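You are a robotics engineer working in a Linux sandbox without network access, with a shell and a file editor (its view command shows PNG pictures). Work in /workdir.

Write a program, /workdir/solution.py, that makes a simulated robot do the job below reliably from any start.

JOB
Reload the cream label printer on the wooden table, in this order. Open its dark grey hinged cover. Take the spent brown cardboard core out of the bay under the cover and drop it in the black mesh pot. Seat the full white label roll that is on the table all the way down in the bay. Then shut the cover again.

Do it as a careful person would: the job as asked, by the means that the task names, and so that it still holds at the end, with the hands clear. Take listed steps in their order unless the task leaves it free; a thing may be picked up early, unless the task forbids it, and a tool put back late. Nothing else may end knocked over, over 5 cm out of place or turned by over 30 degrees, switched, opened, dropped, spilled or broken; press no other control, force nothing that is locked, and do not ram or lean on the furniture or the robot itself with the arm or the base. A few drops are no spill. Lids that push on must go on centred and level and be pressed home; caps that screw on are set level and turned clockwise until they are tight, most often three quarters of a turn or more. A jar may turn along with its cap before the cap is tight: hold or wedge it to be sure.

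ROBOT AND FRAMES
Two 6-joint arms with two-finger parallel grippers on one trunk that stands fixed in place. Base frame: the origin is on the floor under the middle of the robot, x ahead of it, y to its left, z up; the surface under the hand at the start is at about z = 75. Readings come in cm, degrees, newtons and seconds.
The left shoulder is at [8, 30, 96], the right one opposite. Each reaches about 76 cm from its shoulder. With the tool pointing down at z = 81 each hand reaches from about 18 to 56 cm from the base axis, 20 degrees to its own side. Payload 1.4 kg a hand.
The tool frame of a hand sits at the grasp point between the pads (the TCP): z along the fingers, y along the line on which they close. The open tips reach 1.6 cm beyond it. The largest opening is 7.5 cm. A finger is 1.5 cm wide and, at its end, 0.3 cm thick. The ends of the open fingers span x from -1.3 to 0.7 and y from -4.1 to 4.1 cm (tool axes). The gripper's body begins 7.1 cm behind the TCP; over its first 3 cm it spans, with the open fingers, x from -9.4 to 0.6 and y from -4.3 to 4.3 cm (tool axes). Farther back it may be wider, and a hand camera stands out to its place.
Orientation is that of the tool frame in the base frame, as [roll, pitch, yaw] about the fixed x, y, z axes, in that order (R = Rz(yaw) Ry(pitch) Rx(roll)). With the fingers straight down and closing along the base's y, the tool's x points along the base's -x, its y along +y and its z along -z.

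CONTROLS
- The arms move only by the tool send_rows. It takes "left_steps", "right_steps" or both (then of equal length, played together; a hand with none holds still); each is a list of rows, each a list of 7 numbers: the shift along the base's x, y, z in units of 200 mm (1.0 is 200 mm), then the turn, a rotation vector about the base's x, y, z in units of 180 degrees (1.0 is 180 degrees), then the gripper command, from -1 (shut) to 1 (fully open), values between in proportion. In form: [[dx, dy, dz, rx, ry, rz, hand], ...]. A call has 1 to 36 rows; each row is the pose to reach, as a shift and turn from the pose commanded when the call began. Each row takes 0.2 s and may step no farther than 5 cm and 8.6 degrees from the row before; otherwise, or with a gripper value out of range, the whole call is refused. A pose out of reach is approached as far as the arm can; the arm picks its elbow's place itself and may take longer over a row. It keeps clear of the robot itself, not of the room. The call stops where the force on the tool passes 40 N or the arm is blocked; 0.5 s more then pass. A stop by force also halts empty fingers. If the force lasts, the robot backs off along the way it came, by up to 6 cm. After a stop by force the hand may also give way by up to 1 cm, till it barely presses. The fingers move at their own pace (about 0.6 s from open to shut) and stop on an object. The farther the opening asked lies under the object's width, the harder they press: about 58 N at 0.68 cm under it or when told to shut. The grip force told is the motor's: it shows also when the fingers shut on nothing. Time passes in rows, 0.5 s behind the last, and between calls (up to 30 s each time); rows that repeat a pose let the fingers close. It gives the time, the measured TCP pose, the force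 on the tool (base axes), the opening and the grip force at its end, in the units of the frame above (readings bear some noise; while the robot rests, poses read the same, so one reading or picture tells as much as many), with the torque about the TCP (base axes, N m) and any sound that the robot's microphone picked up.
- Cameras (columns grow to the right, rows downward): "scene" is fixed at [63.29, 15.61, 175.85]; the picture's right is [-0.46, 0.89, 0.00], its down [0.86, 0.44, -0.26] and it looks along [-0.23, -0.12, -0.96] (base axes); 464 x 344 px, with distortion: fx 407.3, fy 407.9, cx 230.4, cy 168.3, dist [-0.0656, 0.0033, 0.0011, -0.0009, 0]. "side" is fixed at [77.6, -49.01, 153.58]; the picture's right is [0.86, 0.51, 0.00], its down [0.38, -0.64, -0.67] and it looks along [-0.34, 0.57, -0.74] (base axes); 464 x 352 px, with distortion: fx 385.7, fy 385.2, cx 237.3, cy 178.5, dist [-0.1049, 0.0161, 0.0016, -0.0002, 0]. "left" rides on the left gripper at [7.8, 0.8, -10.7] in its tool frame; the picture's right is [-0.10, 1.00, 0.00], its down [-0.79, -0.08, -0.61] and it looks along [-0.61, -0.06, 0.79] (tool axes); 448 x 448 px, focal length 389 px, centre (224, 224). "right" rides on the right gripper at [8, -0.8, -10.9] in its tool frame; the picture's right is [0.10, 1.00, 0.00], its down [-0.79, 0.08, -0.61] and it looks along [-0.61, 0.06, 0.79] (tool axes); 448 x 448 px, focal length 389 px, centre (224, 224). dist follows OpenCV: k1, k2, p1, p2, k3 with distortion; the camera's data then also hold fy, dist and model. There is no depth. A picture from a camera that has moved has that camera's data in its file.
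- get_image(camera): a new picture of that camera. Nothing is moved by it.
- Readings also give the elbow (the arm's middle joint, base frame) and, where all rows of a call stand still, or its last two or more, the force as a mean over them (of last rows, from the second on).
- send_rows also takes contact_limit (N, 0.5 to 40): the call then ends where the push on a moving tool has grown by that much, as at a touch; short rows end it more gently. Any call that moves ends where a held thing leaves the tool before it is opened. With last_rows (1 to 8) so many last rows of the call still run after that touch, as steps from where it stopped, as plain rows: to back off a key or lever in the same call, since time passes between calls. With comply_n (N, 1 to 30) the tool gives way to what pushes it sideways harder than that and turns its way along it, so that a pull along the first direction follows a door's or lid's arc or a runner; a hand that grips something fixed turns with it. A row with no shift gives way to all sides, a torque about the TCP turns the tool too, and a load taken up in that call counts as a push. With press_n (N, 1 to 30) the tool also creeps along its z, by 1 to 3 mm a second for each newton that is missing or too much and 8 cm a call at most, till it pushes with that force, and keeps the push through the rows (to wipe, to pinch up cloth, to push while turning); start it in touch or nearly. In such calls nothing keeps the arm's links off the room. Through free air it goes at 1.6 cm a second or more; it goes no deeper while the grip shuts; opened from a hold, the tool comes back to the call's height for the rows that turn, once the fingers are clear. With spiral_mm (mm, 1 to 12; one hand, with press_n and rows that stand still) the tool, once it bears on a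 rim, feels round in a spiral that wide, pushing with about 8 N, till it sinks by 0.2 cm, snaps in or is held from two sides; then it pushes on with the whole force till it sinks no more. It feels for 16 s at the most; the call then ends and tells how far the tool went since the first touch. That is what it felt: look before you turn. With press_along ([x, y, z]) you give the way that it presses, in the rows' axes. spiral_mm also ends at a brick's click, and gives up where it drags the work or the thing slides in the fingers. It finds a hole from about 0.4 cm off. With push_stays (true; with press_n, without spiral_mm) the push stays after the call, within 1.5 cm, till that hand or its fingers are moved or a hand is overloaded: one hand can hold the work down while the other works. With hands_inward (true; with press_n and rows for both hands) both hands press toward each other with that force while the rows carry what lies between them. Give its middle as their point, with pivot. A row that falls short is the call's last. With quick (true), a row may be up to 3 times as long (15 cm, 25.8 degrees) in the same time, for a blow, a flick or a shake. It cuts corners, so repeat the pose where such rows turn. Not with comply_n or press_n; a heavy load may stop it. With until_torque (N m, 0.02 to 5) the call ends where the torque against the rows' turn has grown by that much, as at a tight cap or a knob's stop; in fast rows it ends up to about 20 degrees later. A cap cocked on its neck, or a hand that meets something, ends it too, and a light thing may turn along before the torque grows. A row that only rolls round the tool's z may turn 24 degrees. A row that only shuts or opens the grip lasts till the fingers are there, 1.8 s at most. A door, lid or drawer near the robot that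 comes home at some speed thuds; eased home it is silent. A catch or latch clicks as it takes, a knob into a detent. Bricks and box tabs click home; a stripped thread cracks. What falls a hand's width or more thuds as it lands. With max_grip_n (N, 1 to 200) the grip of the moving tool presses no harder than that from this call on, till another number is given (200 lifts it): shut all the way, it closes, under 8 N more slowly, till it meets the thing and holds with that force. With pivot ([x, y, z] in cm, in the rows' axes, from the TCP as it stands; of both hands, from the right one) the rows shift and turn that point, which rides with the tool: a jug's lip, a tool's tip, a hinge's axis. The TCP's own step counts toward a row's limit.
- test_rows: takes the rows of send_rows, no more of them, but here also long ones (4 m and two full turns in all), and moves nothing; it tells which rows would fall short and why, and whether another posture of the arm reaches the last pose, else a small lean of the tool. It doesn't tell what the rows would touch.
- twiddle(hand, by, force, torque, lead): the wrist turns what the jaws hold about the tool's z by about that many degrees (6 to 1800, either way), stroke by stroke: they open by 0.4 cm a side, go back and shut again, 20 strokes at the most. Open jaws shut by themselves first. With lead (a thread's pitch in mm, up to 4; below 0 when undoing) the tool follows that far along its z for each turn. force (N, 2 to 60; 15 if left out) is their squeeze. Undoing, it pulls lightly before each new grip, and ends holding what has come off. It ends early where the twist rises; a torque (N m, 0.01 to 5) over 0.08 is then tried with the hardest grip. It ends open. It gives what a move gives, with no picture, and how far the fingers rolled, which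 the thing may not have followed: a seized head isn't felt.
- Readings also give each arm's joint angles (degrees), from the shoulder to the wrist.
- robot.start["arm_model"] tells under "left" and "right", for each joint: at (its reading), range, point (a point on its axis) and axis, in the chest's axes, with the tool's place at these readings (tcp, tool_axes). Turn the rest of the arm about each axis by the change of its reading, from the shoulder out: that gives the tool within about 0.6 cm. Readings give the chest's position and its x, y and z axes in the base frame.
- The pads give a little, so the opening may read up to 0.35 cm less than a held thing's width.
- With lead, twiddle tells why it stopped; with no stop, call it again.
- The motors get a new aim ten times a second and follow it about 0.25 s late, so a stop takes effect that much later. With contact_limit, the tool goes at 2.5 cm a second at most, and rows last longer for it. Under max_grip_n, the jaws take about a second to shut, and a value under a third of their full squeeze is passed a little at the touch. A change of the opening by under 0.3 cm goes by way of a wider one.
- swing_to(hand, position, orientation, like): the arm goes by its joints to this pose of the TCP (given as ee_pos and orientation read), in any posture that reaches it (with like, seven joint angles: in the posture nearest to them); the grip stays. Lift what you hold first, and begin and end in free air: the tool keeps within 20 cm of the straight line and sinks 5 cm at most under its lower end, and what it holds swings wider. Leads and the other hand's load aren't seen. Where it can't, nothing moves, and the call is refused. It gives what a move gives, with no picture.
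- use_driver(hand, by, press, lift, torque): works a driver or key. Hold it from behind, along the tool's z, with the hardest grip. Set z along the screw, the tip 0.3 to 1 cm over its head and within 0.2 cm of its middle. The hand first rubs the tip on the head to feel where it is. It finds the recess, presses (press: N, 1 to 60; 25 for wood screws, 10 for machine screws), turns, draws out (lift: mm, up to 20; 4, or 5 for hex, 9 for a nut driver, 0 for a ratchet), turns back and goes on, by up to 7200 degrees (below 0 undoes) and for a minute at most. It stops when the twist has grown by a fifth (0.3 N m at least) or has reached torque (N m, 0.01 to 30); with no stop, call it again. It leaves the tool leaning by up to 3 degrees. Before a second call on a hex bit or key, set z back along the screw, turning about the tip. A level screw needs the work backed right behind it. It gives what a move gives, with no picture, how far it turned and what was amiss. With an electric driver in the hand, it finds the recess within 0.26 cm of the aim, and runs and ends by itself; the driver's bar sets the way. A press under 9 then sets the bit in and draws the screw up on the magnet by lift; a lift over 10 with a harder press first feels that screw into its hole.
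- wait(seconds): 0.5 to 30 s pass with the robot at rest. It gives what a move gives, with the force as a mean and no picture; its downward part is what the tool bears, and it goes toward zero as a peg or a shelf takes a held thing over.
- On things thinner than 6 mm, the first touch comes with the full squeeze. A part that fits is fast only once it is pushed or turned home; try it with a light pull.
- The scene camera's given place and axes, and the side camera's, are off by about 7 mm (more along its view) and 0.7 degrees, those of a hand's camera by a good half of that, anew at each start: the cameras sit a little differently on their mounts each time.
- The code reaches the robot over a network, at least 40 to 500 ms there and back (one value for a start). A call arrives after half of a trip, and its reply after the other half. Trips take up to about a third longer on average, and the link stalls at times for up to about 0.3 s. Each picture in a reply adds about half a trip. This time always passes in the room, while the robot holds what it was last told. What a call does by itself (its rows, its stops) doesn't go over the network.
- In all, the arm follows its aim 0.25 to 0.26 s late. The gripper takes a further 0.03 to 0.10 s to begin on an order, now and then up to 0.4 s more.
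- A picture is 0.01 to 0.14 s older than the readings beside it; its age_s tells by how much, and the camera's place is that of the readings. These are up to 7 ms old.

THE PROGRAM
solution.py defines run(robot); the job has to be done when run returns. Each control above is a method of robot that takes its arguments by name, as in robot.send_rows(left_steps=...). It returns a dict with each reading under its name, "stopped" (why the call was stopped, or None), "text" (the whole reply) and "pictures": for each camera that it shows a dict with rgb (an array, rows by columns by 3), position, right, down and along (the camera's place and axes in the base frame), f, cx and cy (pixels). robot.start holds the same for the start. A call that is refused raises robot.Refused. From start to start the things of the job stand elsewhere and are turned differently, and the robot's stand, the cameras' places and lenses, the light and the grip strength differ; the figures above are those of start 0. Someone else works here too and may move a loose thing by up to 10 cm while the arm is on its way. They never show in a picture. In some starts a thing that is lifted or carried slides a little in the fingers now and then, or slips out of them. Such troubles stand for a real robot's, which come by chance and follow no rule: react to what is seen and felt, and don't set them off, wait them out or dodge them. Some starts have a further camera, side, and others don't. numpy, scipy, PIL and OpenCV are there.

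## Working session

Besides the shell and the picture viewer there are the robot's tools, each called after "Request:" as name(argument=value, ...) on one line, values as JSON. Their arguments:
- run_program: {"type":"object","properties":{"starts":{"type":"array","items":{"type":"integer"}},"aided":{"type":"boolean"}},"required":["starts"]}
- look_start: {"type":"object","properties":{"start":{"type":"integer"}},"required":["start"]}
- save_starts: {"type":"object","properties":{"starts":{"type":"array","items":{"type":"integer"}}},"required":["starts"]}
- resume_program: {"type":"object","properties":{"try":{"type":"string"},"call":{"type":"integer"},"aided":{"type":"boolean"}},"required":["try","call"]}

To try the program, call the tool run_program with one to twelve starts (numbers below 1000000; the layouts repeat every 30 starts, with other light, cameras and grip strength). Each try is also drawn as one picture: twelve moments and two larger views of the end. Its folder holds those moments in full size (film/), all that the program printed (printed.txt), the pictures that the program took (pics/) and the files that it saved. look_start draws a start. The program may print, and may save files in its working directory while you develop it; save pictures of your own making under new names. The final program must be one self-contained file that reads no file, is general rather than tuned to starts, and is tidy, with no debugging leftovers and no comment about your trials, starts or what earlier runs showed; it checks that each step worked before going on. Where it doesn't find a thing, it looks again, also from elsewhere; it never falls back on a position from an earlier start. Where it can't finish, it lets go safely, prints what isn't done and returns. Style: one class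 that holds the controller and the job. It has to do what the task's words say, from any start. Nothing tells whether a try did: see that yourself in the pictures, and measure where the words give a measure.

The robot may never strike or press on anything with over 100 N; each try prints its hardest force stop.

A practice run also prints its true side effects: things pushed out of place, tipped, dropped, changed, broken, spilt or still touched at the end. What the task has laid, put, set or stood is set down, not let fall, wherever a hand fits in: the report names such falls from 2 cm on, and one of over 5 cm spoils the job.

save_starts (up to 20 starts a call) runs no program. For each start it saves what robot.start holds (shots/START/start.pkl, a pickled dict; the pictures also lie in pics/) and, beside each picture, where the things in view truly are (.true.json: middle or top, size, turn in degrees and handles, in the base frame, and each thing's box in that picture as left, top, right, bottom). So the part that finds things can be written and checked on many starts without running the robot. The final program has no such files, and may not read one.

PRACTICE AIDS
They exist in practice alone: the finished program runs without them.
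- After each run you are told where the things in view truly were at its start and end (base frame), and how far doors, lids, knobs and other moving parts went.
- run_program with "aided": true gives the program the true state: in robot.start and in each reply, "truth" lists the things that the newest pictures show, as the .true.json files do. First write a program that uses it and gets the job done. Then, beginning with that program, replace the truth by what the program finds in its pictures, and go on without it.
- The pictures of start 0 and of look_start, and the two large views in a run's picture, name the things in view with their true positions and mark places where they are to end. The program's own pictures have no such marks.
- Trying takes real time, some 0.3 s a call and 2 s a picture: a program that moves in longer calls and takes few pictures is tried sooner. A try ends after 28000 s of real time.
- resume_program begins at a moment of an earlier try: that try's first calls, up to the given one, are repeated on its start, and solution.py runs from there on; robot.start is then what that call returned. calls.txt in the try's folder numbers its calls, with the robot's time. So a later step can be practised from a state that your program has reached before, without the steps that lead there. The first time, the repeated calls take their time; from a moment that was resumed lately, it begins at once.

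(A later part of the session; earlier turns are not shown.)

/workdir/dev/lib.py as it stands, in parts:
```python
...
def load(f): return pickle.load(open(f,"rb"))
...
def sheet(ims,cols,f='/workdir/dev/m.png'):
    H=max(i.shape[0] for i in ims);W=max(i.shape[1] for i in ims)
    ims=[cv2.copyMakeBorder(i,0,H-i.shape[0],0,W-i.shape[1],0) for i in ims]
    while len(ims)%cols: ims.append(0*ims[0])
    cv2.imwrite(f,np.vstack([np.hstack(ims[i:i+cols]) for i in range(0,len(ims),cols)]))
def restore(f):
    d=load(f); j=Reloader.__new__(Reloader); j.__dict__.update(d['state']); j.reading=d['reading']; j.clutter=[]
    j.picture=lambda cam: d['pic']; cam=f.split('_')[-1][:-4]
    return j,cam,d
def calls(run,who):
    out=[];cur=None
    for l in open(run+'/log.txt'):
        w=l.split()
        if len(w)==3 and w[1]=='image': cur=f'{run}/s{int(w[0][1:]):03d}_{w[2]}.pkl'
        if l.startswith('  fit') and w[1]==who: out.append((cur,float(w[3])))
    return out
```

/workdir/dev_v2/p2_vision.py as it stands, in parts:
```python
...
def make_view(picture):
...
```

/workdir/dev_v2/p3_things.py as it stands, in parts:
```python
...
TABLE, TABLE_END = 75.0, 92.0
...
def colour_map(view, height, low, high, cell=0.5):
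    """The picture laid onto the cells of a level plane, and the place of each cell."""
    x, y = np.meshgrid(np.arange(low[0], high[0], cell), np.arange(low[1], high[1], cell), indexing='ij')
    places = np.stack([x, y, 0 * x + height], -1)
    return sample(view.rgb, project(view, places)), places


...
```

```bash
cd /workdir/dev; sed -n 420,900p p5_job.py; cat dbg.py; cat lib.py
```

```text
        """The point by which the held thing is steered, a little under its middle, from the pad in tool axes."""
        name, (own, top) = self.held[hand]
        return top - 0.6 * LENGTH[name] * own[:, 2] - PAD

    def carrying(self, hand, foot, heading, leans=(0, 70)):
        """The pose in which the held thing's foot is at that place, as upright as leans and reach allow."""
        name, (own, _) = self.held[hand]
        upright = np.degrees(np.arctan2(-own[0, 2], -own[2, 2]))
        lean = np.clip(upright, *leans)
        slant = np.radians(abs(lean - upright))
        height = 0.4 * LENGTH[name] * np.cos(slant) + RADIUS[name] * np.sin(slant)
        return self.reachable(hand, foot + height * UP, tool_axes(heading, lean), self.load_point(hand))

    def way_out(self, hand):
        """From over the printer, the poses that lead to the hand's own side, past cover and buttons."""
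        pad, axes = self.pose(hand)
        _, y, z = self.from_printer(pad)
        if y * HANDS[hand] > 10:
            return []
        return [self.reachable(hand, self.in_printer(-3.5, aside, z), axes) for aside in (y, 12 * HANDS[hand])]

    def plan_grip(self, hand, name):
        """The roomiest grip: the thing's frame with its top at the fingers, the hand's axes and its way in."""
        frame, options = self.things[name], []
        bearing = self.bearing(hand, frame[1])
        if tilt(frame) > 50:
            for end in (frame, moved(name, frame, np.zeros(3), 180 * unit(np.cross(frame[0][:, 2], UP)))):
                along = end[0][:, 2]
                options += [(end, turn(along * roll) @ tool_axes(heading_of(along), lean),
                             ((lean + 5) / 20) ** 2 + (roll / 50) ** 2)
                            for lean in range(-10, 41, 5) for roll in range(-40, 41, 10)]
        else:
            best, scope = (self.plan_seating(hand)[1], 10) if name == 'roll' else (30, 25)
            options = [(frame, tool_axes(bearing + aside, lean), (aside / 80) ** 2 + ((lean - best) / scope) ** 2)
                       for aside in range(-75, 76, 5) for lean in range(12, 53, 2)]

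        def way_in(axes):
            if name == 'roll' and tilt(frame) < 50:     # from the side, where its roundness guides the fingers
                back = np.cross(UP, axes[:, 1])
                return [a * back + b * UP for a, b in ((4.5, 7), (3.5, 3), (3.5, 0), (1.8, 0), (0, 0))]
            return [-axes[:, 2] * away for away in (9, 5, 2.2, 0)]

        def cost(option):
            (own, top), axes, awkward = option
            pads = top - GRIP_DEPTH[name] * own[:, 2] + np.array(way_in(axes)[::-1] + [2 * UP, 10 * UP])
            return self.cramp(hand, pads, axes, GRIP_OPENING[name], obstacles) + awkward + (axes[:, 1] @ own[:, 2] / 0.3) ** 2

        obstacles = self.solids(name)
        frame, axes, _ = min(options, key=cost)
        return frame, axes, way_in(axes)

    def take(self, hand, name):
        """Closes in on the thing, looking at each stage, grips it and lifts it to the carrying height."""
        def spot():
            return self.things[name][1] - GRIP_DEPTH[name] * self.things[name][0][:, 2]

        def look(spread):
            view = self.hand_view(hand)
            if self.in_bay(name):
                self.look_at_printer(hand, view)
                frame = self.measure(self.in_room(hand, view), name, [self.things[name]], [0.4, 0.4, 0.2, 2, 2, 0.1],
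                                     self.solids(name))
                if frame is not None:
                    self.things[name] = frame
                    return
            elif self.look_on_table(hand, view, name, spread):
                return
            raise RuntimeError(f'the {name} is no longer where it was')

        self.things[name], axes, way_in = self.plan_grip(hand, name)
        first = spot() + way_in[0]
        self.set_opening(hand, GRIP_OPENING[name])
        above = [] if self.in_bay(name) else self.way_out(hand) + [self.reachable(hand, vec(*first[:2], CARRY + 7), axes)]
        self.travel(hand, above + [self.reachable(hand, first, axes)])
        look(1.1)
        for k, offset in enumerate(way_in[1:]):
            self.settle(hand, *self.reachable(hand, spot() + offset, axes), GRIP_PLAY[name] if k else 0.3, 0.7)
            look(0.4)
        pad, axes = self.pose(hand)
        if np.linalg.norm(spot() - pad) > 0.9:
            raise RuntimeError(f'the fingers do not get round the {name}')
        if abs(self.grip(hand, GRIP_FORCE[name]) - 2 * RADIUS[name]) > 0.5:
            raise RuntimeError(f'the fingers missed the {name}')
        own, top = self.things.pop(name)
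        own = axes.T @ own
        own = turn(np.degrees(np.cross(own[:, 2], unit(own[:, 2] * (1, 0, 1))))) @ own      # the pads set it straight
        self.held[hand] = name, (own, (axes.T @ (top - pad) + PAD) * (1, 0, 1))
        self.lift(hand)

    def lift(self, hand):
        pad, axes = self.pose(hand)
        rise = max(CARRY - lowest(*self.load(hand)), 0.1)
        self.travel(hand, [self.reachable(hand, pad + height * UP, axes) for height in np.linspace(0, rise, 6)[1:]], 1.0)
        self.look_at_load(hand, self.hand_view(hand))

    def let_go(self, hand, opening):
        """Opens the fingers and draws them up and away."""
        name, frame = self.load(hand)
        self.things[name] = frame
        del self.held[hand]
        self.set_opening(hand, opening)
        pad, axes = self.pose(hand)
        away = unit(UP - 0.5 * axes[:, 2])
        self.move(hand, [self.reachable(hand, pad + distance * away, axes @ turn([0, -0.7 * distance, 0]))
                         for distance in (2.5, 6)], 0.7)

    def set_aside(self, hand):
        """Stands the held thing on a free spot of the table."""
        name, obstacles, options = self.held[hand][0], self.solids(), []
        for heading in HANDS[hand] * np.arange(-35, 16, 5):
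            for reach in (38, 42, 46, 50):
                foot = self.links[hand].base * (1, 1, 0) + turn([0, 0, heading]) @ vec(reach, 0, TABLE)
                pad, axes = self.carrying(hand, foot, heading)
                room = min(distances(solid, foot + UP) for solid in obstacles + self.clutter) - RADIUS[name]
                options.append((self.cramp(hand, [pad], axes, FULL_OPENING, obstacles) + max(0, 7 - room) ** 2
                                + 0.01 * reach, heading, *foot[:2]))
        _, heading, x, y = min(options)
        self.travel(hand, self.way_out(hand) + [self.carrying(hand, vec(x, y, CARRY), heading)], 1.5)
        for z in (4, 1.5, 0):
            self.look_at_load(hand, self.hand_view(hand))
            self.settle(hand, *self.carrying(hand, vec(x, y, TABLE + z), heading), 0.3, 0.8, 3)
        self.let_go(hand, FULL_OPENING)

    # ------------------------------------------------------------ the cover

    def lift_cover(self, hand):
        """Pinches the ends of the tab and raises the cover far enough for a finger to get under."""
        start = self.cover if self.cover > 3 else 0.0
        above = vec(0, 0, 0.65)
        axes = self.reachable(hand, self.on_cover(start + 14, TAB) + above, tool_axes(self.facing(), 20))[1]
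        self.set_opening(hand, 6.6)
        spot = self.on_cover(start, TAB) + above
        self.sight_printer(hand, spot + 2.5 * UP, axes)
        self.settle(hand, spot + 0.7 * UP, axes, 0.25)
        if not self.look_at_printer(hand, self.hand_view(hand)):
            raise RuntimeError('the printer is no longer where it was')
        self.settle(hand, spot, axes, 0.15, 0.4)
        if abs(self.grip(hand, 16) - TAB_WIDTH) > 0.5:
            raise RuntimeError("the fingers missed the cover's tab")
        self.lag[hand] = 0.8 * UP
        self.move(hand, [self.reachable(hand, self.on_cover(angle, TAB) + above, axes)
                         for angle in np.linspace(start, 42, 12)[1:]], 0.8)
        self.cover = 40.0
        self.set_opening(hand, 6.6)
        pad, axes = self.pose(hand)
        self.travel(hand, [self.reachable(hand, pad + self.printer[0] @ vec(-0.5, 0, 2), axes)], 1)

    def push_cover_open(self, hand):
        """Sets the shut fingers under the raised cover and swings it back."""
        def at(angle, radius=11.3):
            lean = np.interp(angle, (20, 100), (52, 58))
            return self.reachable(hand, self.on_cover(angle, vec(-radius, 0, -1.3)), tool_axes(self.facing(), lean))

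        start = min(max(self.cover - 9, 17.0), 80.0)
        self.set_opening(hand, 0.3)
        self.travel(hand, [at(start + 4, 17.5), at(start, 15.5)])
        self.settle(hand, *at(start, 15.5), 0.4)
        self.move(hand, [at(angle) for angle in np.linspace(start, COVER_OPEN - 3, 20)], 1.0)
        self.settle(hand, *at(COVER_OPEN), 0.25, 0.4, 3)
        self.cover = COVER_OPEN
        self.travel(hand, [at(80)])
        self.set_opening(hand, FULL_OPENING)

    def open_cover(self, hand):
        axes = tool_axes(self.facing(), 25)
        self.sight_printer(hand, self.in_printer(-12, 0, RIM + 12), axes)
        if self.cover < 22:
            self.lift_cover(hand)
            self.sight_printer(hand, self.in_printer(-11, 0, RIM + 13), axes)
        if 22 <= self.cover < COVER_OPEN - 4:
            self.push_cover_open(hand)
            self.sight_printer(hand, self.in_printer(-8, 6 * HANDS[hand], RIM + 10),
                               tool_axes(self.facing() - 25 * HANDS[hand], 30))
        if self.cover < COVER_OPEN - 5:
            raise RuntimeError('the cover is not open')

    def shut_cover(self, hand):
        """Reaches round the cover's side with the shut fingers, draws it down and eases it home."""
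        side = HANDS[hand]

        def at(angle, above, aside=4.8):
            heading = self.facing() - side * np.interp(angle, (0, 70), (45, 65))
            lean = np.interp(angle, (10, 80), (35, 75))
            return self.reachable(hand, self.on_cover(angle, vec(-9.5, side * aside, above)), tool_axes(heading, lean))

        def sight():
            self.sight_printer(hand, self.in_printer(-8, 6 * side, RIM + 9), tool_axes(self.facing() - 30 * side, 30))

        sight()
        start = max(self.cover, 12.0)
        self.set_opening(hand, 0.3)
        beside = self.reachable(hand, self.in_printer(-2, 13 * side, RIM + 13), at(start, 4)[1])
        self.travel(hand, [beside, at(start, 0, 12), at(start, 4, 10)], 2)
        self.settle(hand, *at(start, 4, 10), 0.5)
        self.move(hand, [at(start, 4)] + [at(angle, 1.6) for angle in np.linspace(start, 12, 20)], 1.0)
        self.move(hand, [at(angle, 1.4) for angle in np.linspace(10, 0, 10)], 0.3)
        for above in (1.1, 0.7, 0.3, -0.1, -0.5):
            if 'click' in self.reading['text']:
                break
            self.move(hand, [at(0, above)], 0.2)
        self.travel(hand, [at(0, 6)], 1)
        self.cover = 0.0
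        self.set_opening(hand, FULL_OPENING)
        sight()
        if self.cover > 1.5:
            raise RuntimeError('the cover is still ajar')

    # ------------------------------------------------------------ core and roll

    def drop_core(self, hand):
        """Takes the held core to the pot and lets it go as far down in it as the hand gets."""
        heading, rim = self.bearing(hand, self.things['pot'][1]), LENGTH['pot']

        def at(x, y, z):
            foot = self.things['pot'][1] + turn([0, 0, heading]) @ vec(x, y, z - rim)
            return self.carrying(hand, foot, heading, (0, 34))

        def look(spread, core_in_sight):
            view = self.hand_view(hand)
            if core_in_sight:
                self.look_at_load(hand, view)
            if not self.look_on_table(hand, view, 'pot', spread):
                del self.things['pot']
                raise RuntimeError('the pot is no longer where it was')

        self.travel(hand, self.way_out(hand) + [at(-5, -5 * HANDS[hand], CARRY - TABLE)], 1.6)
        look(1.2, True)
        self.settle(hand, *at(0, 0, rim + 1.8), 0.3)
        look(0.5, True)
        self.settle(hand, *at(0, 0, rim - 2.5), 0.3)
        look(0.5, False)
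        pad, axes = at(0.4, 0, POT_FLOOR + 0.8 if tilt(self.load(hand)[1]) < 15 else rim / 2)
        self.settle(hand, vec(*pad[:2], max(pad[2], TABLE + rim - DIP)), axes, 0.3, tries=3)
        look(0.4, False)
        self.let_go(hand, 3.8)
        del self.things['core']

    def remove_core(self, hand):
        if 'pot' not in self.things:
            self.find(hand, 'pot')
        if hand not in self.held:
            if not self.look_in_bay(hand, 'core'):
                if self.look_in_pot(hand):
                    return
                self.park(hand)
                self.find(hand, 'pot')
                self.find(hand, 'core')
            self.take(hand, 'core')
        self.drop_core(hand)
        if not self.look_in_pot(hand):
            raise RuntimeError('the core is not in the pot')

    def roll_is_seated(self, hand):
        if not self.look_in_bay(hand, 'roll'):
            return False
        frame = self.things['roll']
        return tilt(frame) < 6 and frame[1][2] < TABLE + BAY_FLOOR + LENGTH['roll'] + 0.6

    def plan_seating(self, hand):
        """The heading and lean with which the hand has the most room and reach to lower the roll into the bay."""
        pads, printer = [self.in_printer(0, 0, RIM + z) for z in (5, -DIP)], printer_solids(self.printer, self.cover)
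        ways = [(self.facing() - HANDS[hand] * aside, lean) for aside in range(36, 61, 2) for lean in range(40, 51)]
        return min(ways, key=lambda way: self.cramp(hand, pads, tool_axes(*way), FULL_OPENING, printer))

    def seat_roll(self, hand):
        """Takes the held roll in over the bay's side and lowers it onto the floor."""
        side, (heading, lean), height = HANDS[hand], self.plan_seating(hand), CARRY - TABLE

        def at(x, y, z):
            pad, axes = self.carrying(hand, self.in_printer(x, y, z), heading, (lean - 3, lean + 2))
            return vec(*pad[:2], max(pad[2], TABLE + RIM - DIP)), axes

        pad, axes = self.pose(hand)
        x, y, z = self.from_printer(pad)
        if y * side > 8:
            aside = side * max(y * side, 13)
            self.travel(hand, [self.reachable(hand, self.in_printer(min(x, -3.5), aside, z), axes),
                               at(-3.5, 13 * side, height)], 1.6)
            self.look_at_load(hand, self.hand_view(hand))
        self.travel(hand, [at(-3.5, 4 * side, height)], 1.6)
        for z in (height - 1, RIM - 2, BAY_FLOOR + 2.6):
            view = self.hand_view(hand)
            if not self.look_at_printer(hand, view, [self.cover] if z > RIM else None):
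                raise RuntimeError('the printer is no longer where it was')
            self.look_at_load(hand, view)
            if self.settle(hand, *at(0, 0, z), 0.28, 0.8, 4) > 1.0:
                raise RuntimeError('the roll does not go down into the bay')
        self.look_at_printer(hand, self.hand_view(hand))
        self.settle(hand, *at(0.15, -0.15 * side, BAY_FLOOR), 0.28, 0.4, 3)
        self.let_go(hand, FULL_OPENING)

    def load_roll(self, hand):
        if hand not in self.held:
            if self.roll_lifted and self.roll_is_seated(hand):
                return
            if 'roll' not in self.things or not self.in_bay('roll'):
                self.park(hand)
                self.find(hand, 'roll')
            self.roll_lifted = True
            self.take(hand, 'roll')
        if tilt(self.load(hand)[1]) > 25:
            self.set_aside(hand)
            self.park(hand)
            self.find(hand, 'roll')
            self.take(hand, 'roll')
        self.seat_roll(hand)
        if not self.roll_is_seated(hand):
            raise RuntimeError('the roll is not seated')

    # ------------------------------------------------------------ the whole job

    def back_off(self, hand):
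        """Gets a hand clear after trouble: straight up with what it still holds, else open and away."""
        if hand in self.held:
            self.reading = self.robot.wait(seconds=1)
            if not self.has_lost_hold(hand):
                self.lift(hand)
                self.travel(hand, [self.pose(hand)] + self.way_out(hand), 1.6)
                return
            del self.held[hand]
        if self.reading[hand + '_opening'] > self.opening[hand] + 0.5:
            self.set_opening(hand, min(self.reading[hand + '_opening'] + 1.5, FULL_OPENING))
        pad, axes = self.pose(hand)
        self.travel(hand, [self.reachable(hand, pad - 5 * axes[:, 2], axes)], 1)
        self.set_opening(hand, FULL_OPENING)
        self.park(hand)

    def attempt(self, step, hand):
        """Does a step and parks the hand, with fresh tries. Gives what went wrong last, or None."""
        trouble = None
        for _ in range(TRIES):
            try:
                if trouble:
                    self.back_off(hand)
                    if self.printer is not None:
                        self.locate_printer()
                step(hand)
                self.park(hand)
                return None
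            except (RuntimeError, self.robot.Refused) as error:
                trouble = str(error)
        return trouble

    def give_up(self, hand):
        self.back_off(hand)
        if hand in self.held:
            self.set_aside(hand)

    def run(self):
        steps = [('finding the printer', self.survey, 'left'), ('opening the cover', self.open_cover, 'left'),
                 ('dropping the core in the pot', self.remove_core, 'right'),
                 ('seating the roll', self.load_roll, 'left'), ('shutting the cover', self.shut_cover, 'left')]
        for k, (_, step, hand) in enumerate(steps):
            trouble = self.attempt(step, hand)
            if trouble:
                self.attempt(self.give_up, hand)
                print(f'Stopped: {trouble}. Not done: ' + ', '.join(name for name, _, _ in steps[k:]) + '.')
                return
        print('The core is in the pot, the roll is seated and the cover is shut.')


def run(robot):
    Reloader(robot).run()


# ======== development logging (not part of the final program)
import pickle, sys, time, traceback
np.set_printoptions(precision=2, suppress=True, linewidth=200)
_LOG = open('log.txt', 'w'); _S = {'n': 0, 'fit': None, 'truth': {}, 'call': 0}
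def _log(*a): print(*a, file=_LOG, flush=True)
def _draw(view, solids, label):
    im = (np.clip(255 * (view.rgb / 255.) ** .7, 0, 255) * (.6 + .4 * view.mask[..., None])).astype(np.uint8)[..., ::-1].copy()
    e = find_edges(view, solids)
    if len(e.owner):
        px = project(view, place(solids, e.owner, e.local)); sup = edge_support(view, solids)[1]
        for p, s in zip(px, sup): cv2.circle(im, tuple((p * 8).astype(int).tolist()), 8, (0, int(255 * s), int(255 * (1 - s))), -1, cv2.LINE_AA, 3)
    if im.shape[0] == im.shape[1]: im = im[::-1, ::-1].copy()
    cv2.putText(im, label, (3, 14), 0, .45, (0, 255, 255), 1)
    return im
_fit = fit
def fit(scene, prior, spread):
    x, seen = _fit(scene, prior, spread)
    _S['n'] += 1; who = sys._getframe(1).f_code.co_name
    if who == 'measure': who = sys._getframe(2).f_code.co_name
    if who == 'look_inside': who = sys._getframe(3).f_code.co_name
    v, so = scene(x); _o, _s = edge_support(v, so)
    _log(f'  fit{_S["n"]:03d} {who} seen {seen:.2f} n {len(_s)} cov {_s[_o < 2].sum() / max(np.sum(_o < 2), 25):.2f} x', x, 'dx', x - np.array(prior))
    cv2.imwrite(f'f{_S["n"]:03d}_{who}.jpg', _draw(v, so, f'{_S["n"]} {who} {seen:.2f}'))
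    return x, seen
class _Spy:
    def __init__(s, robot): s.r = robot; s.Refused = robot.Refused; s.start = robot.start
    def __getattr__(s, name):
        f = getattr(s.r, name)
        def g(**kw):
            rep = f(**kw); _S['call'] += 1
            for t in rep.get('truth') or []:
                k = t['name']
                if k in ('label printer lid', 'label roll', 'spent label core', 'pen pot', 'label printer'):
                    v = t['now'] if 'now' in t else (tuple(t['centre']), t.get('tilt'))
                    if _S['truth'].get(k) != v: _log('      TRUTH', k, v); _S['truth'][k] = v
            if name == 'send_rows':
                h = 'left' if 'left_steps' in kw else 'right'
                extra = [l for l in rep['text'].split('\n') if not l.startswith(('left', 'right', 'time', 'chest')) and 'so far' not in l]
                st = [fr.name for fr in traceback.extract_stack()[:-1] if fr.name not in ('play', 'move', 'run', 'g', 'attempt')][-2:]
                _log(f'c{_S["call"]} t{rep["time"]} {h[0]} {"/".join(st)} n{len(kw[h + "_steps"])}', rep[h + '_ee_pos'], rep[h + '_orientation'], 'F', rep[h + '_ft_force'], 'o', rep[h + '_opening'], rep[h + '_grip_force'], 'q4', rep[h + '_joint angles'][3], 'lag', _S['job'].lag[h], *extra)
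                if rep['stopped'] or (extra and st[-1] != 'shut_cover'): print(f'c{_S["call"]}', st, rep['stopped'], extra)
            elif name == 'get_image':
                j = _S['job']; _log(f'c{_S["call"]} image {kw["camera"]}')
                pickle.dump(dict(pic=rep['pictures'][kw['camera']], state={k: v for k, v in j.__dict__.items() if k not in ('robot', 'reading', 'links', 'clutter')}, reading={k: v for k, v in j.reading.items() if k not in ('pictures', 'truth')}, truth=rep.get('truth')), open(f's{_S["call"]:03d}_{kw["camera"]}.pkl', 'wb'))
            return rep
        return g
class RuntimeError(RuntimeError):
    def __init__(self, *a): super().__init__(*a); _log('TROUBLE', *a); print(f'c{_S["call"]} trouble:', *a)
_free = Reloader.is_free
def _is_free(self, hand, way):
    r = _free(self, hand, way)
    if self.printer is not None:
        start, (points, room) = self.pose(hand), hand_hull(self.reading[hand + '_opening'], self.camera[hand][0])
        hull = np.array([pad + points @ axes.T for pad, axes in [start] + interpolate(start, way, 1.0)])
        D = np.array([distances(solid, hull) for solid in self.solids() + self.clutter]) - room
        gaps = D.min((0, 2))
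        if gaps.min() < 0.5: _log(f'  GAP {r} {sys._getframe(2).f_code.co_name} start {gaps[0]:.2f} min {gaps.min():.2f} end {gaps[-1]:.2f} solid,pose,point', np.unravel_index(D.argmin(), D.shape))
    return r
Reloader.is_free = _is_free
def run(robot):
    job = _S['job'] = Reloader(_Spy(robot))
    job.run()
    _log('cover', job.cover, 'camera', {h: (c[0], c[2]) for h, c in job.camera.items()}, 'clutter', [(c.centre, c.half) for c in job.clutter])
import pickle,glob,json,os,sys,time
for _f in sorted(glob.glob('/workdir/dev/p[12345]_*.py')): exec(compile(open(_f).read(),_f,'exec'))
np.set_printoptions(precision=2,suppress=True,linewidth=190)
import __main__
def load(f): return pickle.load(open(f,"rb"))
def rpy(o): return Rotation.from_euler('xyz',o,degrees=True).as_matrix()
def draw(view,solids,sc=1.5,label='',flip=True):
    im=np.clip(255*(view.rgb/255.)**.7,0,255)*(.6+.4*view.mask[...,None])
    im=cv2.resize(im.astype(np.uint8)[...,::-1],None,fx=sc,fy=sc,interpolation=cv2.INTER_CUBIC)
    if solids:
        e=find_edges(view,solids);px=project(view,place(solids,e.owner,e.local));sup=edge_support(view,solids)[1]
        for p,s in zip(px,sup): cv2.circle(im,tuple(((p+.5)*sc*8-4).astype(int).tolist()),8,(0,int(255*s),int(255*(1-s))),-1,cv2.LINE_AA,3)
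    if flip and im.shape[0]==im.shape[1]: im=im[::-1,::-1].copy()
    cv2.putText(im,label,(3,14),0,.45,(0,255,255),1)
    return im
def sheet(ims,cols,f='/workdir/dev/m.png'):
    H=max(i.shape[0] for i in ims);W=max(i.shape[1] for i in ims)
    ims=[cv2.copyMakeBorder(i,0,H-i.shape[0],0,W-i.shape[1],0) for i in ims]
    while len(ims)%cols: ims.append(0*ims[0])
    cv2.imwrite(f,np.vstack([np.hstack(ims[i:i+cols]) for i in range(0,len(ims),cols)]))
def restore(f):
    d=load(f); j=Reloader.__new__(Reloader); j.__dict__.update(d['state']); j.reading=d['reading']; j.clutter=[]
    j.picture=lambda cam: d['pic']; cam=f.split('_')[-1][:-4]
    return j,cam,d
def calls(run,who):
    out=[];cur=None
    for l in open(run+'/log.txt'):
        w=l.split()
        if len(w)==3 and w[1]=='image': cur=f'{run}/s{int(w[0][1:]):03d}_{w[2]}.pkl'
        if l.startswith('  fit') and w[1]==who: out.append((cur,float(w[3])))
    return out
```

```bash
cd /workdir/dev; cat t17.py; ls /workdir/runs; grep -n "image right\|look_on_table\|TROUBLE" /workdir/runs/013_start4520/log.txt | tail -30
```

```text
exec(open('lib.py').read())
R=[]
for i in range(30):
    st=load(f'/workdir/shots/{i}/start.pkl')
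    for cam in ('scene','side'):
        if cam not in st['pictures']: continue
        T={t['name']:t for t in json.load(open(f'/workdir/shots/{i}/pics/000_{cam}.true.json'))['things']}
        if 'label roll' not in T: continue
        v=make_view(st['pictures'][cam]); l,t,r,b=T['label roll']['box']; c=v.rgb[t:b,l:r].reshape(-1,3); c=c[c.sum(1)>np.percentile(c.sum(1),65)]
        q=c[:,2]/c[:,0]; R.append((np.percentile(q,15),np.median(q),np.percentile(q,85)))
R=np.array(R); print(len(R),np.sort(R[:,0])[:12],np.sort(R[:,2])[-5:])
for run in sorted(glob.glob('../runs/01[34]_*')):
    f=[a for a,b in calls(run,'look_on_table') if 'right' in a][4]
    j,cam,d=restore(f); view=j.hand_view(cam); j.look_on_table(cam,view,'pot',.8)
    top, reach = j.things['pot'][1], RADIUS['pot'] - 0.6
    colours, places = colour_map(j.in_room(cam, view), top[2], top - reach, top + reach, 0.1)
    ins=(np.linalg.norm(places - top, axis=-1) < reach); q=colours[...,2]/(colours[...,0]+1e-6)
    out=[]
    for lo in (.3,.36,.42,.5):
        m=cv2.morphologyEx((ins&(q>lo)&(q<.9)).astype(np.uint8), cv2.MORPH_OPEN, np.ones((7, 7))); out.append(m.mean())
    w=view.rgb[view.mask>0]; print(run[8:],np.array(out),'card',np.percentile(q[m>0],[10,50,90]) if m.any() else None,'wood',np.median(w[:,2]/(w[:,0]+1)).round(2),'mesh',np.percentile(q[ins],15).round(2))
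003_start0
004_start0
005_start0
006_start0
007_start0
008_start1
009_start0
010_start1
010_start2
010_start3
010_start4
010_start5
010_start6
011_start10
011_start11
011_start12
011_start13
011_start14
011_start15
011_start16
011_start7
011_start8
011_start9
012_start12
012_start17
012_start9
013_start1219
013_start123442
013_start318
013_start4520
013_start555023
013_start77781
014_start123442
014_start1978
014_start3055
014_start48027
014_start555023
014_start60024
014_start710006
014_start9010
49:c37 image right
54:c40 image right
59:c43 image right
63:c45 image right
68:c48 image right
75:c52 image right
78:c54 image right
80:  fit022 look_on_table seen 1.00 n 35 cov 1.00 x [ 0.05  0.64  0.    0.5  -1.57 -0.83] dx [ 0.05  0.64  0.    0.5  -1.57 -0.83]
84:c58 image right
86:  fit024 look_on_table seen 1.00 n 29 cov 1.00 x [-0.07  0.16 -0.   -0.15 -0.18 -0.09] dx [-0.07  0.16 -0.   -0.15 -0.18 -0.09]
89:c61 image right
90:  fit025 look_on_table seen 0.88 n 58 cov 0.88 x [-0.02  0.14 -0.    0.1   0.05  0.36] dx [-0.02  0.14 -0.    0.1   0.05  0.36]
92:c63 image right
93:  fit026 look_on_table seen 0.83 n 79 cov 0.83 x [ 0.2  -0.    0.    0.11 -0.18  0.06] dx [ 0.2  -0.    0.    0.11 -0.18  0.06]
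97:c67 image right
98:  fit027 look_on_table seen 0.93 n 118 cov 0.93 x [-0.29  0.04  0.   -0.54  0.05 -0.16] dx [-0.29  0.04  0.   -0.54  0.05 -0.16]
106:  fit029 look_on_table seen 0.95 n 144 cov 0.97 x [ 0.1   0.02 -0.   -0.11 -0.46  0.2 ] dx [ 0.1   0.02 -0.   -0.11 -0.46  0.2 ]
110:  fit030 look_on_table seen 0.98 n 162 cov 0.99 x [ 0.07 -0.04 -0.    0.04 -0.04 -0.03] dx [ 0.07 -0.04 -0.    0.04 -0.04 -0.03]
113:  fit031 look_on_table seen 0.89 n 182 cov 0.89 x [-0.03  0.01  0.    0.06 -0.12 -0.1 ] dx [-0.03  0.01  0.    0.06 -0.12 -0.1 ]
118:  fit032 look_on_table seen 0.91 n 155 cov 0.89 x [-0.   -0.    0.   -0.02  0.02  0.08] dx [-0.   -0.    0.   -0.02  0.02  0.08]
121:  fit033 look_on_table seen 0.90 n 125 cov 0.87 x [ 0.09  0.02  0.    0.    0.05 -0.06] dx [ 0.09  0.02  0.    0.    0.05 -0.06]
```

```bash
cd /workdir/dev; cat > t18.py <<'EOF'
exec(open('lib.py').read())
ims=[]
for run in sorted(glob.glob('../runs/01[1234]_*')):
    try: f=[a for a,b in calls(run,'look_on_table') if 'right' in a][4]
    except Exception: continue
    try: j,cam,d=restore(f)
    except Exception as e: print(run,e); continue
    im=np.clip(255*(d['pic']['rgb']/255.)**.7,0,255).astype(np.uint8)[::-1,::-1,::-1].copy()
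    im=cv2.resize(im,None,fx=.66,fy=.66,interpolation=cv2.INTER_AREA)
    cv2.putText(im,run[8:],(3,14),0,.45,(0,255,255),1); ims.append(im)
print(len(ims)); sheet(ims[-18:],6)
EOF
python3 t18.py
```

```text
17
```

View /workdir/dev/m.png

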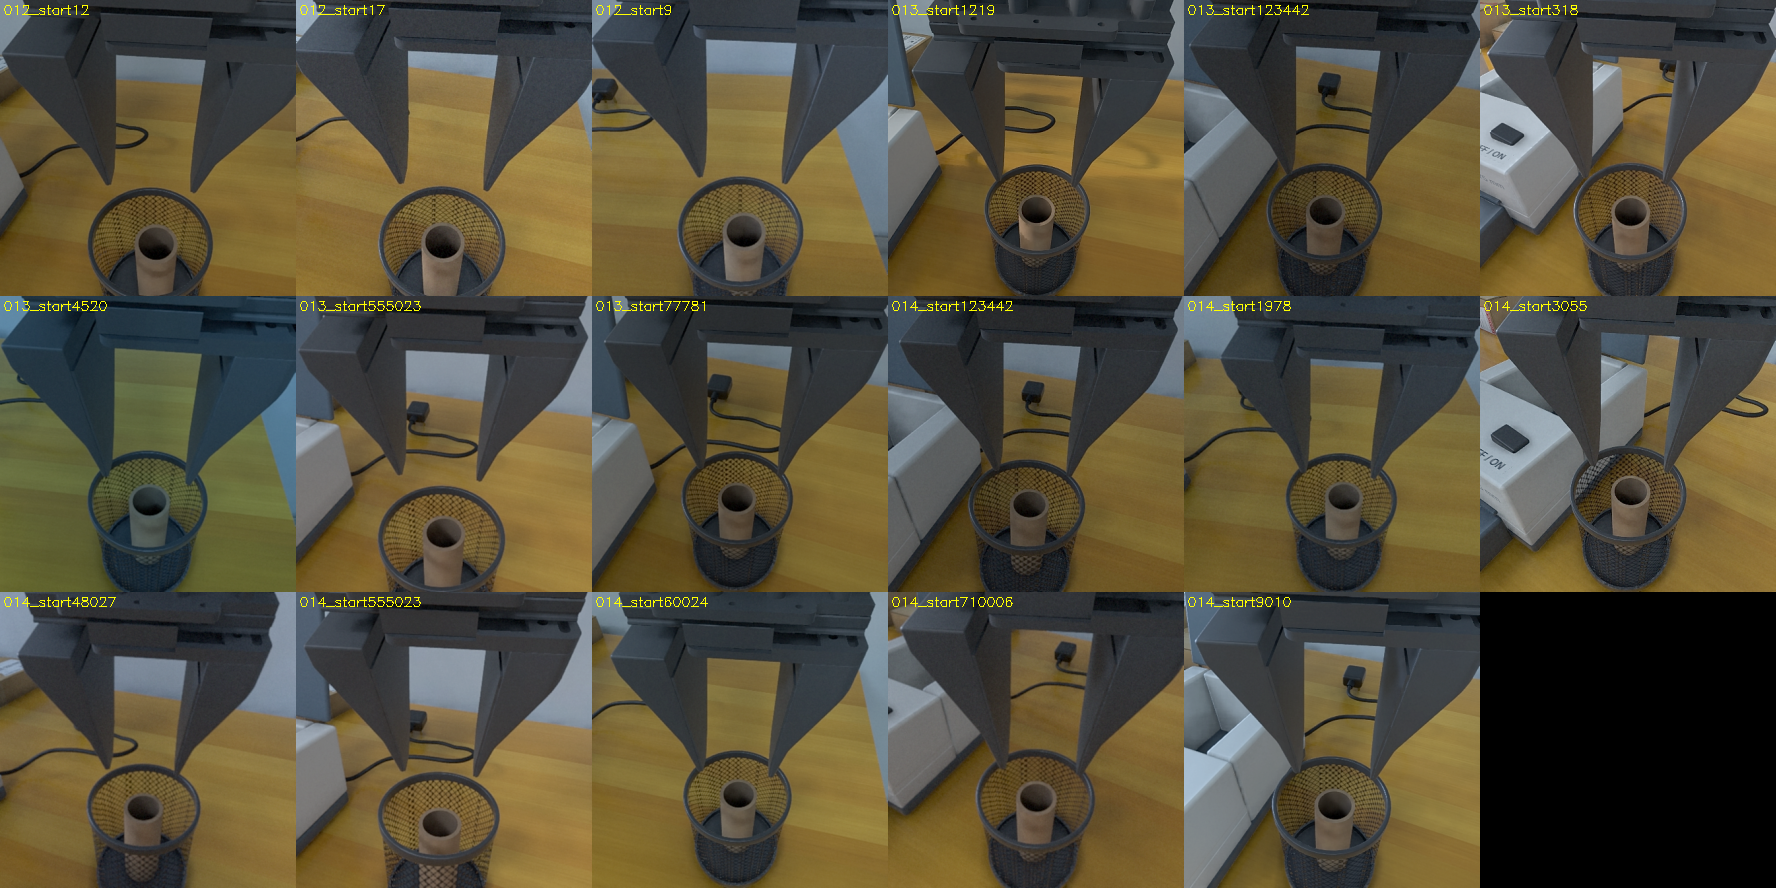

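Request:
save_starts(starts=[4520,100,101,102,103,104,105,106,107,108,109,110,111,112,113,114,115,116,117,118])

```text
shots/4520: start.pkl, pics/000_scene.true.json, pics/000_right.true.json, pics/000_left.true.json, pics/000_side.true.json
shots/100: start.pkl, pics/000_scene.true.json, pics/000_right.true.json, pics/000_left.true.json, pics/000_side.true.json
shots/101: start.pkl, pics/000_scene.true.json, pics/000_right.true.json, pics/000_left.true.json, pics/000_side.true.json
shots/102: start.pkl, pics/000_scene.true.json, pics/000_right.true.json, pics/000_left.true.json, pics/000_side.true.json
shots/103: start.pkl, pics/000_scene.true.json, pics/000_right.true.json, pics/000_left.true.json, pics/000_side.true.json
shots/104: start.pkl, pics/000_scene.true.json, pics/000_right.true.json, pics/000_left.true.json, pics/000_side.true.json
shots/105: start.pkl, pics/000_scene.true.json, pics/000_right.true.json, pics/000_left.true.json, pics/000_side.true.json
shots/106: start.pkl, pics/000_scene.true.json, pics/000_right.true.json, pics/000_left.true.json, pics/000_side.true.json
shots/107: start.pkl, pics/000_scene.true.json, pics/000_right.true.json, pics/000_left.true.json, pics/000_side.true.json
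shots/108: start.pkl, pics/000_scene.true.json, pics/000_right.true.json, pics/000_left.true.json, pics/000_side.true.json
shots/109: start.pkl, pics/000_scene.true.json, pics/000_right.true.json, pics/000_left.true.json, pics/000_side.true.json
shots/110: start.pkl, pics/000_scene.true.json, pics/000_right.true.json, pics/000_left.true.json, pics/000_side.true.json
shots/111: start.pkl, pics/000_scene.true.json, pics/000_right.true.json, pics/000_left.true.json, pics/000_side.true.json
shots/112: start.pkl, pics/000_scene.true.json, pics/000_right.true.json, pics/000_left.true.json, pics/000_side.true.json
shots/113: start.pkl, pics/000_scene.true.json, pics/000_right.true.json, pics/000_left.true.json, pics/000_side.true.json
shots/114: start.pkl, pics/000_scene.true.json, pics/000_right.true.json, pics/000_left.true.json, pics/000_side.true.json
shots/115: start.pkl, pics/000_scene.true.json, pics/000_right.true.json, pics/000_left.true.json, pics/000_side.true.json
shots/116: start.pkl, pics/000_scene.true.json, pics/000_right.true.json, pics/000_left.true.json, pics/000_side.true.json
shots/117: start.pkl, pics/000_scene.true.json, pics/000_right.true.json, pics/000_left.true.json, pics/000_side.true.json
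shots/118: start.pkl, pics/000_scene.true.json, pics/000_right.true.json, pics/000_left.true.json, pics/000_side.true.json
```

Request:
save_starts(starts=[119,120,121,122,123,124,125,126,127,128,129,130,131,132,133,134,135,136,137,138])

```text
shots/119: start.pkl, pics/000_scene.true.json, pics/000_right.true.json, pics/000_left.true.json, pics/000_side.true.json
shots/120: start.pkl, pics/000_scene.true.json, pics/000_right.true.json, pics/000_left.true.json, pics/000_side.true.json
shots/121: start.pkl, pics/000_scene.true.json, pics/000_right.true.json, pics/000_left.true.json, pics/000_side.true.json
shots/122: start.pkl, pics/000_scene.true.json, pics/000_right.true.json, pics/000_left.true.json, pics/000_side.true.json
shots/123: start.pkl, pics/000_scene.true.json, pics/000_right.true.json, pics/000_left.true.json, pics/000_side.true.json
shots/124: start.pkl, pics/000_scene.true.json, pics/000_right.true.json, pics/000_left.true.json, pics/000_side.true.json
shots/125: start.pkl, pics/000_scene.true.json, pics/000_right.true.json, pics/000_left.true.json, pics/000_side.true.json
shots/126: start.pkl, pics/000_scene.true.json, pics/000_right.true.json, pics/000_left.true.json, pics/000_side.true.json
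shots/127: start.pkl, pics/000_scene.true.json, pics/000_right.true.json, pics/000_left.true.json, pics/000_side.true.json
shots/128: start.pkl, pics/000_scene.true.json, pics/000_right.true.json, pics/000_left.true.json, pics/000_side.true.json
shots/129: start.pkl, pics/000_scene.true.json, pics/000_right.true.json, pics/000_left.true.json, pics/000_side.true.json
shots/130: start.pkl, pics/000_scene.true.json, pics/000_right.true.json, pics/000_left.true.json, pics/000_side.true.json
shots/131: start.pkl, pics/000_scene.true.json, pics/000_right.true.json, pics/000_left.true.json, pics/000_side.true.json
shots/132: start.pkl, pics/000_scene.true.json, pics/000_right.true.json, pics/000_left.true.json, pics/000_side.true.json
shots/133: start.pkl, pics/000_scene.true.json, pics/000_right.true.json, pics/000_left.true.json, pics/000_side.true.json
shots/134: start.pkl, pics/000_scene.true.json, pics/000_right.true.json, pics/000_left.true.json, pics/000_side.true.json
shots/135: start.pkl, pics/000_scene.true.json, pics/000_right.true.json, pics/000_left.true.json, pics/000_side.true.json
shots/136: start.pkl, pics/000_scene.true.json, pics/000_right.true.json, pics/000_left.true.json, pics/000_side.true.json
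shots/137: start.pkl, pics/000_scene.true.json, pics/000_right.true.json, pics/000_left.true.json, pics/000_side.true.json
shots/138: start.pkl, pics/000_scene.true.json, pics/000_right.true.json, pics/000_left.true.json, pics/000_side.true.json
```

Request:
save_starts(starts=[139,140,141,142,143,144,145,146,147,148,149,150,151,152,153,154,155,156,157,158])

```text
shots/139: start.pkl, pics/000_scene.true.json, pics/000_right.true.json, pics/000_left.true.json, pics/000_side.true.json
shots/140: start.pkl, pics/000_scene.true.json, pics/000_right.true.json, pics/000_left.true.json, pics/000_side.true.json
shots/141: start.pkl, pics/000_scene.true.json, pics/000_right.true.json, pics/000_left.true.json, pics/000_side.true.json
shots/142: start.pkl, pics/000_scene.true.json, pics/000_right.true.json, pics/000_left.true.json, pics/000_side.true.json
shots/143: start.pkl, pics/000_scene.true.json, pics/000_right.true.json, pics/000_left.true.json, pics/000_side.true.json
shots/144: start.pkl, pics/000_scene.true.json, pics/000_right.true.json, pics/000_left.true.json, pics/000_side.true.json
shots/145: start.pkl, pics/000_scene.true.json, pics/000_right.true.json, pics/000_left.true.json, pics/000_side.true.json
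shots/146: start.pkl, pics/000_scene.true.json, pics/000_right.true.json, pics/000_left.true.json, pics/000_side.true.json
shots/147: start.pkl, pics/000_scene.true.json, pics/000_right.true.json, pics/000_left.true.json, pics/000_side.true.json
shots/148: start.pkl, pics/000_scene.true.json, pics/000_right.true.json, pics/000_left.true.json, pics/000_side.true.json
shots/149: start.pkl, pics/000_scene.true.json, pics/000_right.true.json, pics/000_left.true.json, pics/000_side.true.json
shots/150: start.pkl, pics/000_scene.true.json, pics/000_right.true.json, pics/000_left.true.json, pics/000_side.true.json
shots/151: start.pkl, pics/000_scene.true.json, pics/000_right.true.json, pics/000_left.true.json, pics/000_side.true.json
shots/152: start.pkl, pics/000_scene.true.json, pics/000_right.true.json, pics/000_left.true.json, pics/000_side.true.json
shots/153: start.pkl, pics/000_scene.true.json, pics/000_right.true.json, pics/000_left.true.json, pics/000_side.true.json
shots/154: start.pkl, pics/000_scene.true.json, pics/000_right.true.json, pics/000_left.true.json, pics/000_side.true.json
shots/155: start.pkl, pics/000_scene.true.json, pics/000_right.true.json, pics/000_left.true.json, pics/000_side.true.json
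shots/156: start.pkl, pics/000_scene.true.json, pics/000_right.true.json, pics/000_left.true.json, pics/000_side.true.json
shots/157: start.pkl, pics/000_scene.true.json, pics/000_right.true.json, pics/000_left.true.json, pics/000_side.true.json
shots/158: start.pkl, pics/000_scene.true.json, pics/000_right.true.json, pics/000_left.true.json, pics/000_side.true.json
```

```bash
cd /workdir/dev; ls /workdir/shots | wc -l; cat > t19.py <<'EOF'
exec(open('lib.py').read())
rows=[];ims=[]
for s in sorted(map(int,os.listdir('/workdir/shots'))):
    st=load(f'/workdir/shots/{s}/start.pkl')
    for cam in ('scene','side','left','right'):
        if cam not in st['pictures']: continue
        v=make_view(st['pictures'][cam])
        if cam in('scene','side'):
            c,_=colour_map(v,TABLE,(22,-52),(74,52),1.0); c=c.reshape(-1,3); c=c[c.sum(1)>0]
        else:
            c=v.rgb[:200].reshape(-1,3)
        q=c[:,2]/(c[:,0]+1); w=np.median(c[q<np.percentile(q,40)],0)
        rows.append((s,cam,*w,w[1]/w[0],w[2]/w[0]))
        if cam=='scene':
            im=cv2.resize(st['pictures'][cam]['rgb'][...,::-1],None,fx=.36,fy=.36,interpolation=cv2.INTER_AREA); cv2.putText(im,str(s),(2,12),0,.4,(0,255,255),1); ims.append(im)
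for cam in ('scene','side','left','right'):
    a=np.array([r[2:] for r in rows if r[1]==cam]); ids=[r[0] for r in rows if r[1]==cam]
    print(cam,len(a)); print(np.percentile(a,[0,3,10,50,90,97,100],axis=0))
    print(' greenest',[(ids[k],round(a[k,3],2)) for k in np.argsort(-a[:,3])[:6]],' reddest',[(ids[k],round(a[k,3],2)) for k in np.argsort(a[:,3])[:4]],'darkest',[(ids[k],round(a[k,0])) for k in np.argsort(a[:,0])[:4]])
sheet(ims,10)
EOF
python3 t19.py
```

```text
90
scene 90
[[ 77.37  51.57  11.99   0.62   0.15]
 [ 80.35  57.9   14.79   0.67   0.16]
 [ 83.87  61.47  16.55   0.69   0.18]
 [ 97.79  69.64  19.94   0.72   0.21]
 [110.75  80.05  25.38   0.75   0.24]
 [119.16  86.48  27.97   0.77   0.25]
 [133.87  96.17  29.02   0.78   0.27]]
 greenest [(137, np.float32(0.78)), (120, np.float32(0.77)), (5, np.float32(0.77)), (18, np.float32(0.76)), (133, np.float32(0.76)), (109, np.float32(0.76))]  reddest [(27, np.float32(0.62)), (114, np.float32(0.64)), (148, np.float32(0.67)), (20, np.float32(0.67))] darkest [(148, 77), (24, 78), (111, 78), (14, 82)]
side 90
[[ 69.17  52.66  12.25   0.64   0.16]
 [ 76.05  55.93  14.55   0.68   0.17]
 [ 79.59  57.72  15.87   0.7    0.18]
 [ 90.13  66.62  19.86   0.73   0.22]
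 [103.88  74.9   24.86   0.76   0.25]
 [114.39  84.47  30.05   0.79   0.29]
 [134.29  94.73  34.38   0.86   0.31]]
 greenest [(126, np.float32(0.86)), (104, np.float32(0.84)), (132, np.float32(0.8)), (0, np.float32(0.79)), (100, np.float32(0.78)), (7, np.float32(0.78))]  reddest [(17, np.float32(0.64)), (136, np.float32(0.67)), (157, np.float32(0.68)), (103, np.float32(0.68))] darkest [(126, 69), (22, 72), (149, 76), (156, 76)]
left 90
[[ 80.77  58.42  12.81   0.65   0.15]
 [ 91.59  64.75  15.77   0.68   0.16]
 [ 97.66  69.47  16.97   0.69   0.16]
 [111.04  81.46  21.66   0.73   0.19]
 [134.45  97.27  28.61   0.77   0.23]
 [155.42 106.05  30.43   0.8    0.25]
 [173.6  121.78  32.41   0.83   0.26]]
 greenest [(27, np.float32(0.83)), (133, np.float32(0.81)), (148, np.float32(0.8)), (14, np.float32(0.79)), (121, np.float32(0.78)), (118, np.float32(0.78))]  reddest [(106, np.float32(0.65)), (23, np.float32(0.67)), (110, np.float32(0.68)), (157, np.float32(0.68))] darkest [(109, 81), (21, 87), (149, 89), (134, 93)]
right 90
[[ 85.14  62.4   13.3    0.69   0.15]
 [ 91.85  67.56  16.88   0.69   0.17]
 [ 95.71  69.48  18.3    0.7    0.18]
 [111.94  82.77  23.6    0.74   0.21]
 [133.71  99.17  29.18   0.76   0.23]
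 [142.84 104.41  31.95   0.78   0.25]
 [151.86 114.02  33.58   1.03   0.36]]
 greenest [(4520, np.float32(1.03)), (120, np.float32(0.81)), (104, np.float32(0.79)), (140, np.float32(0.77)), (22, np.float32(0.77)), (18, np.float32(0.77))]  reddest [(111, np.float32(0.69)), (110, np.float32(0.69)), (114, np.float32(0.69)), (113, np.float32(0.69))] darkest [(4520, 85), (144, 87), (123, 91), (133, 92)]
```

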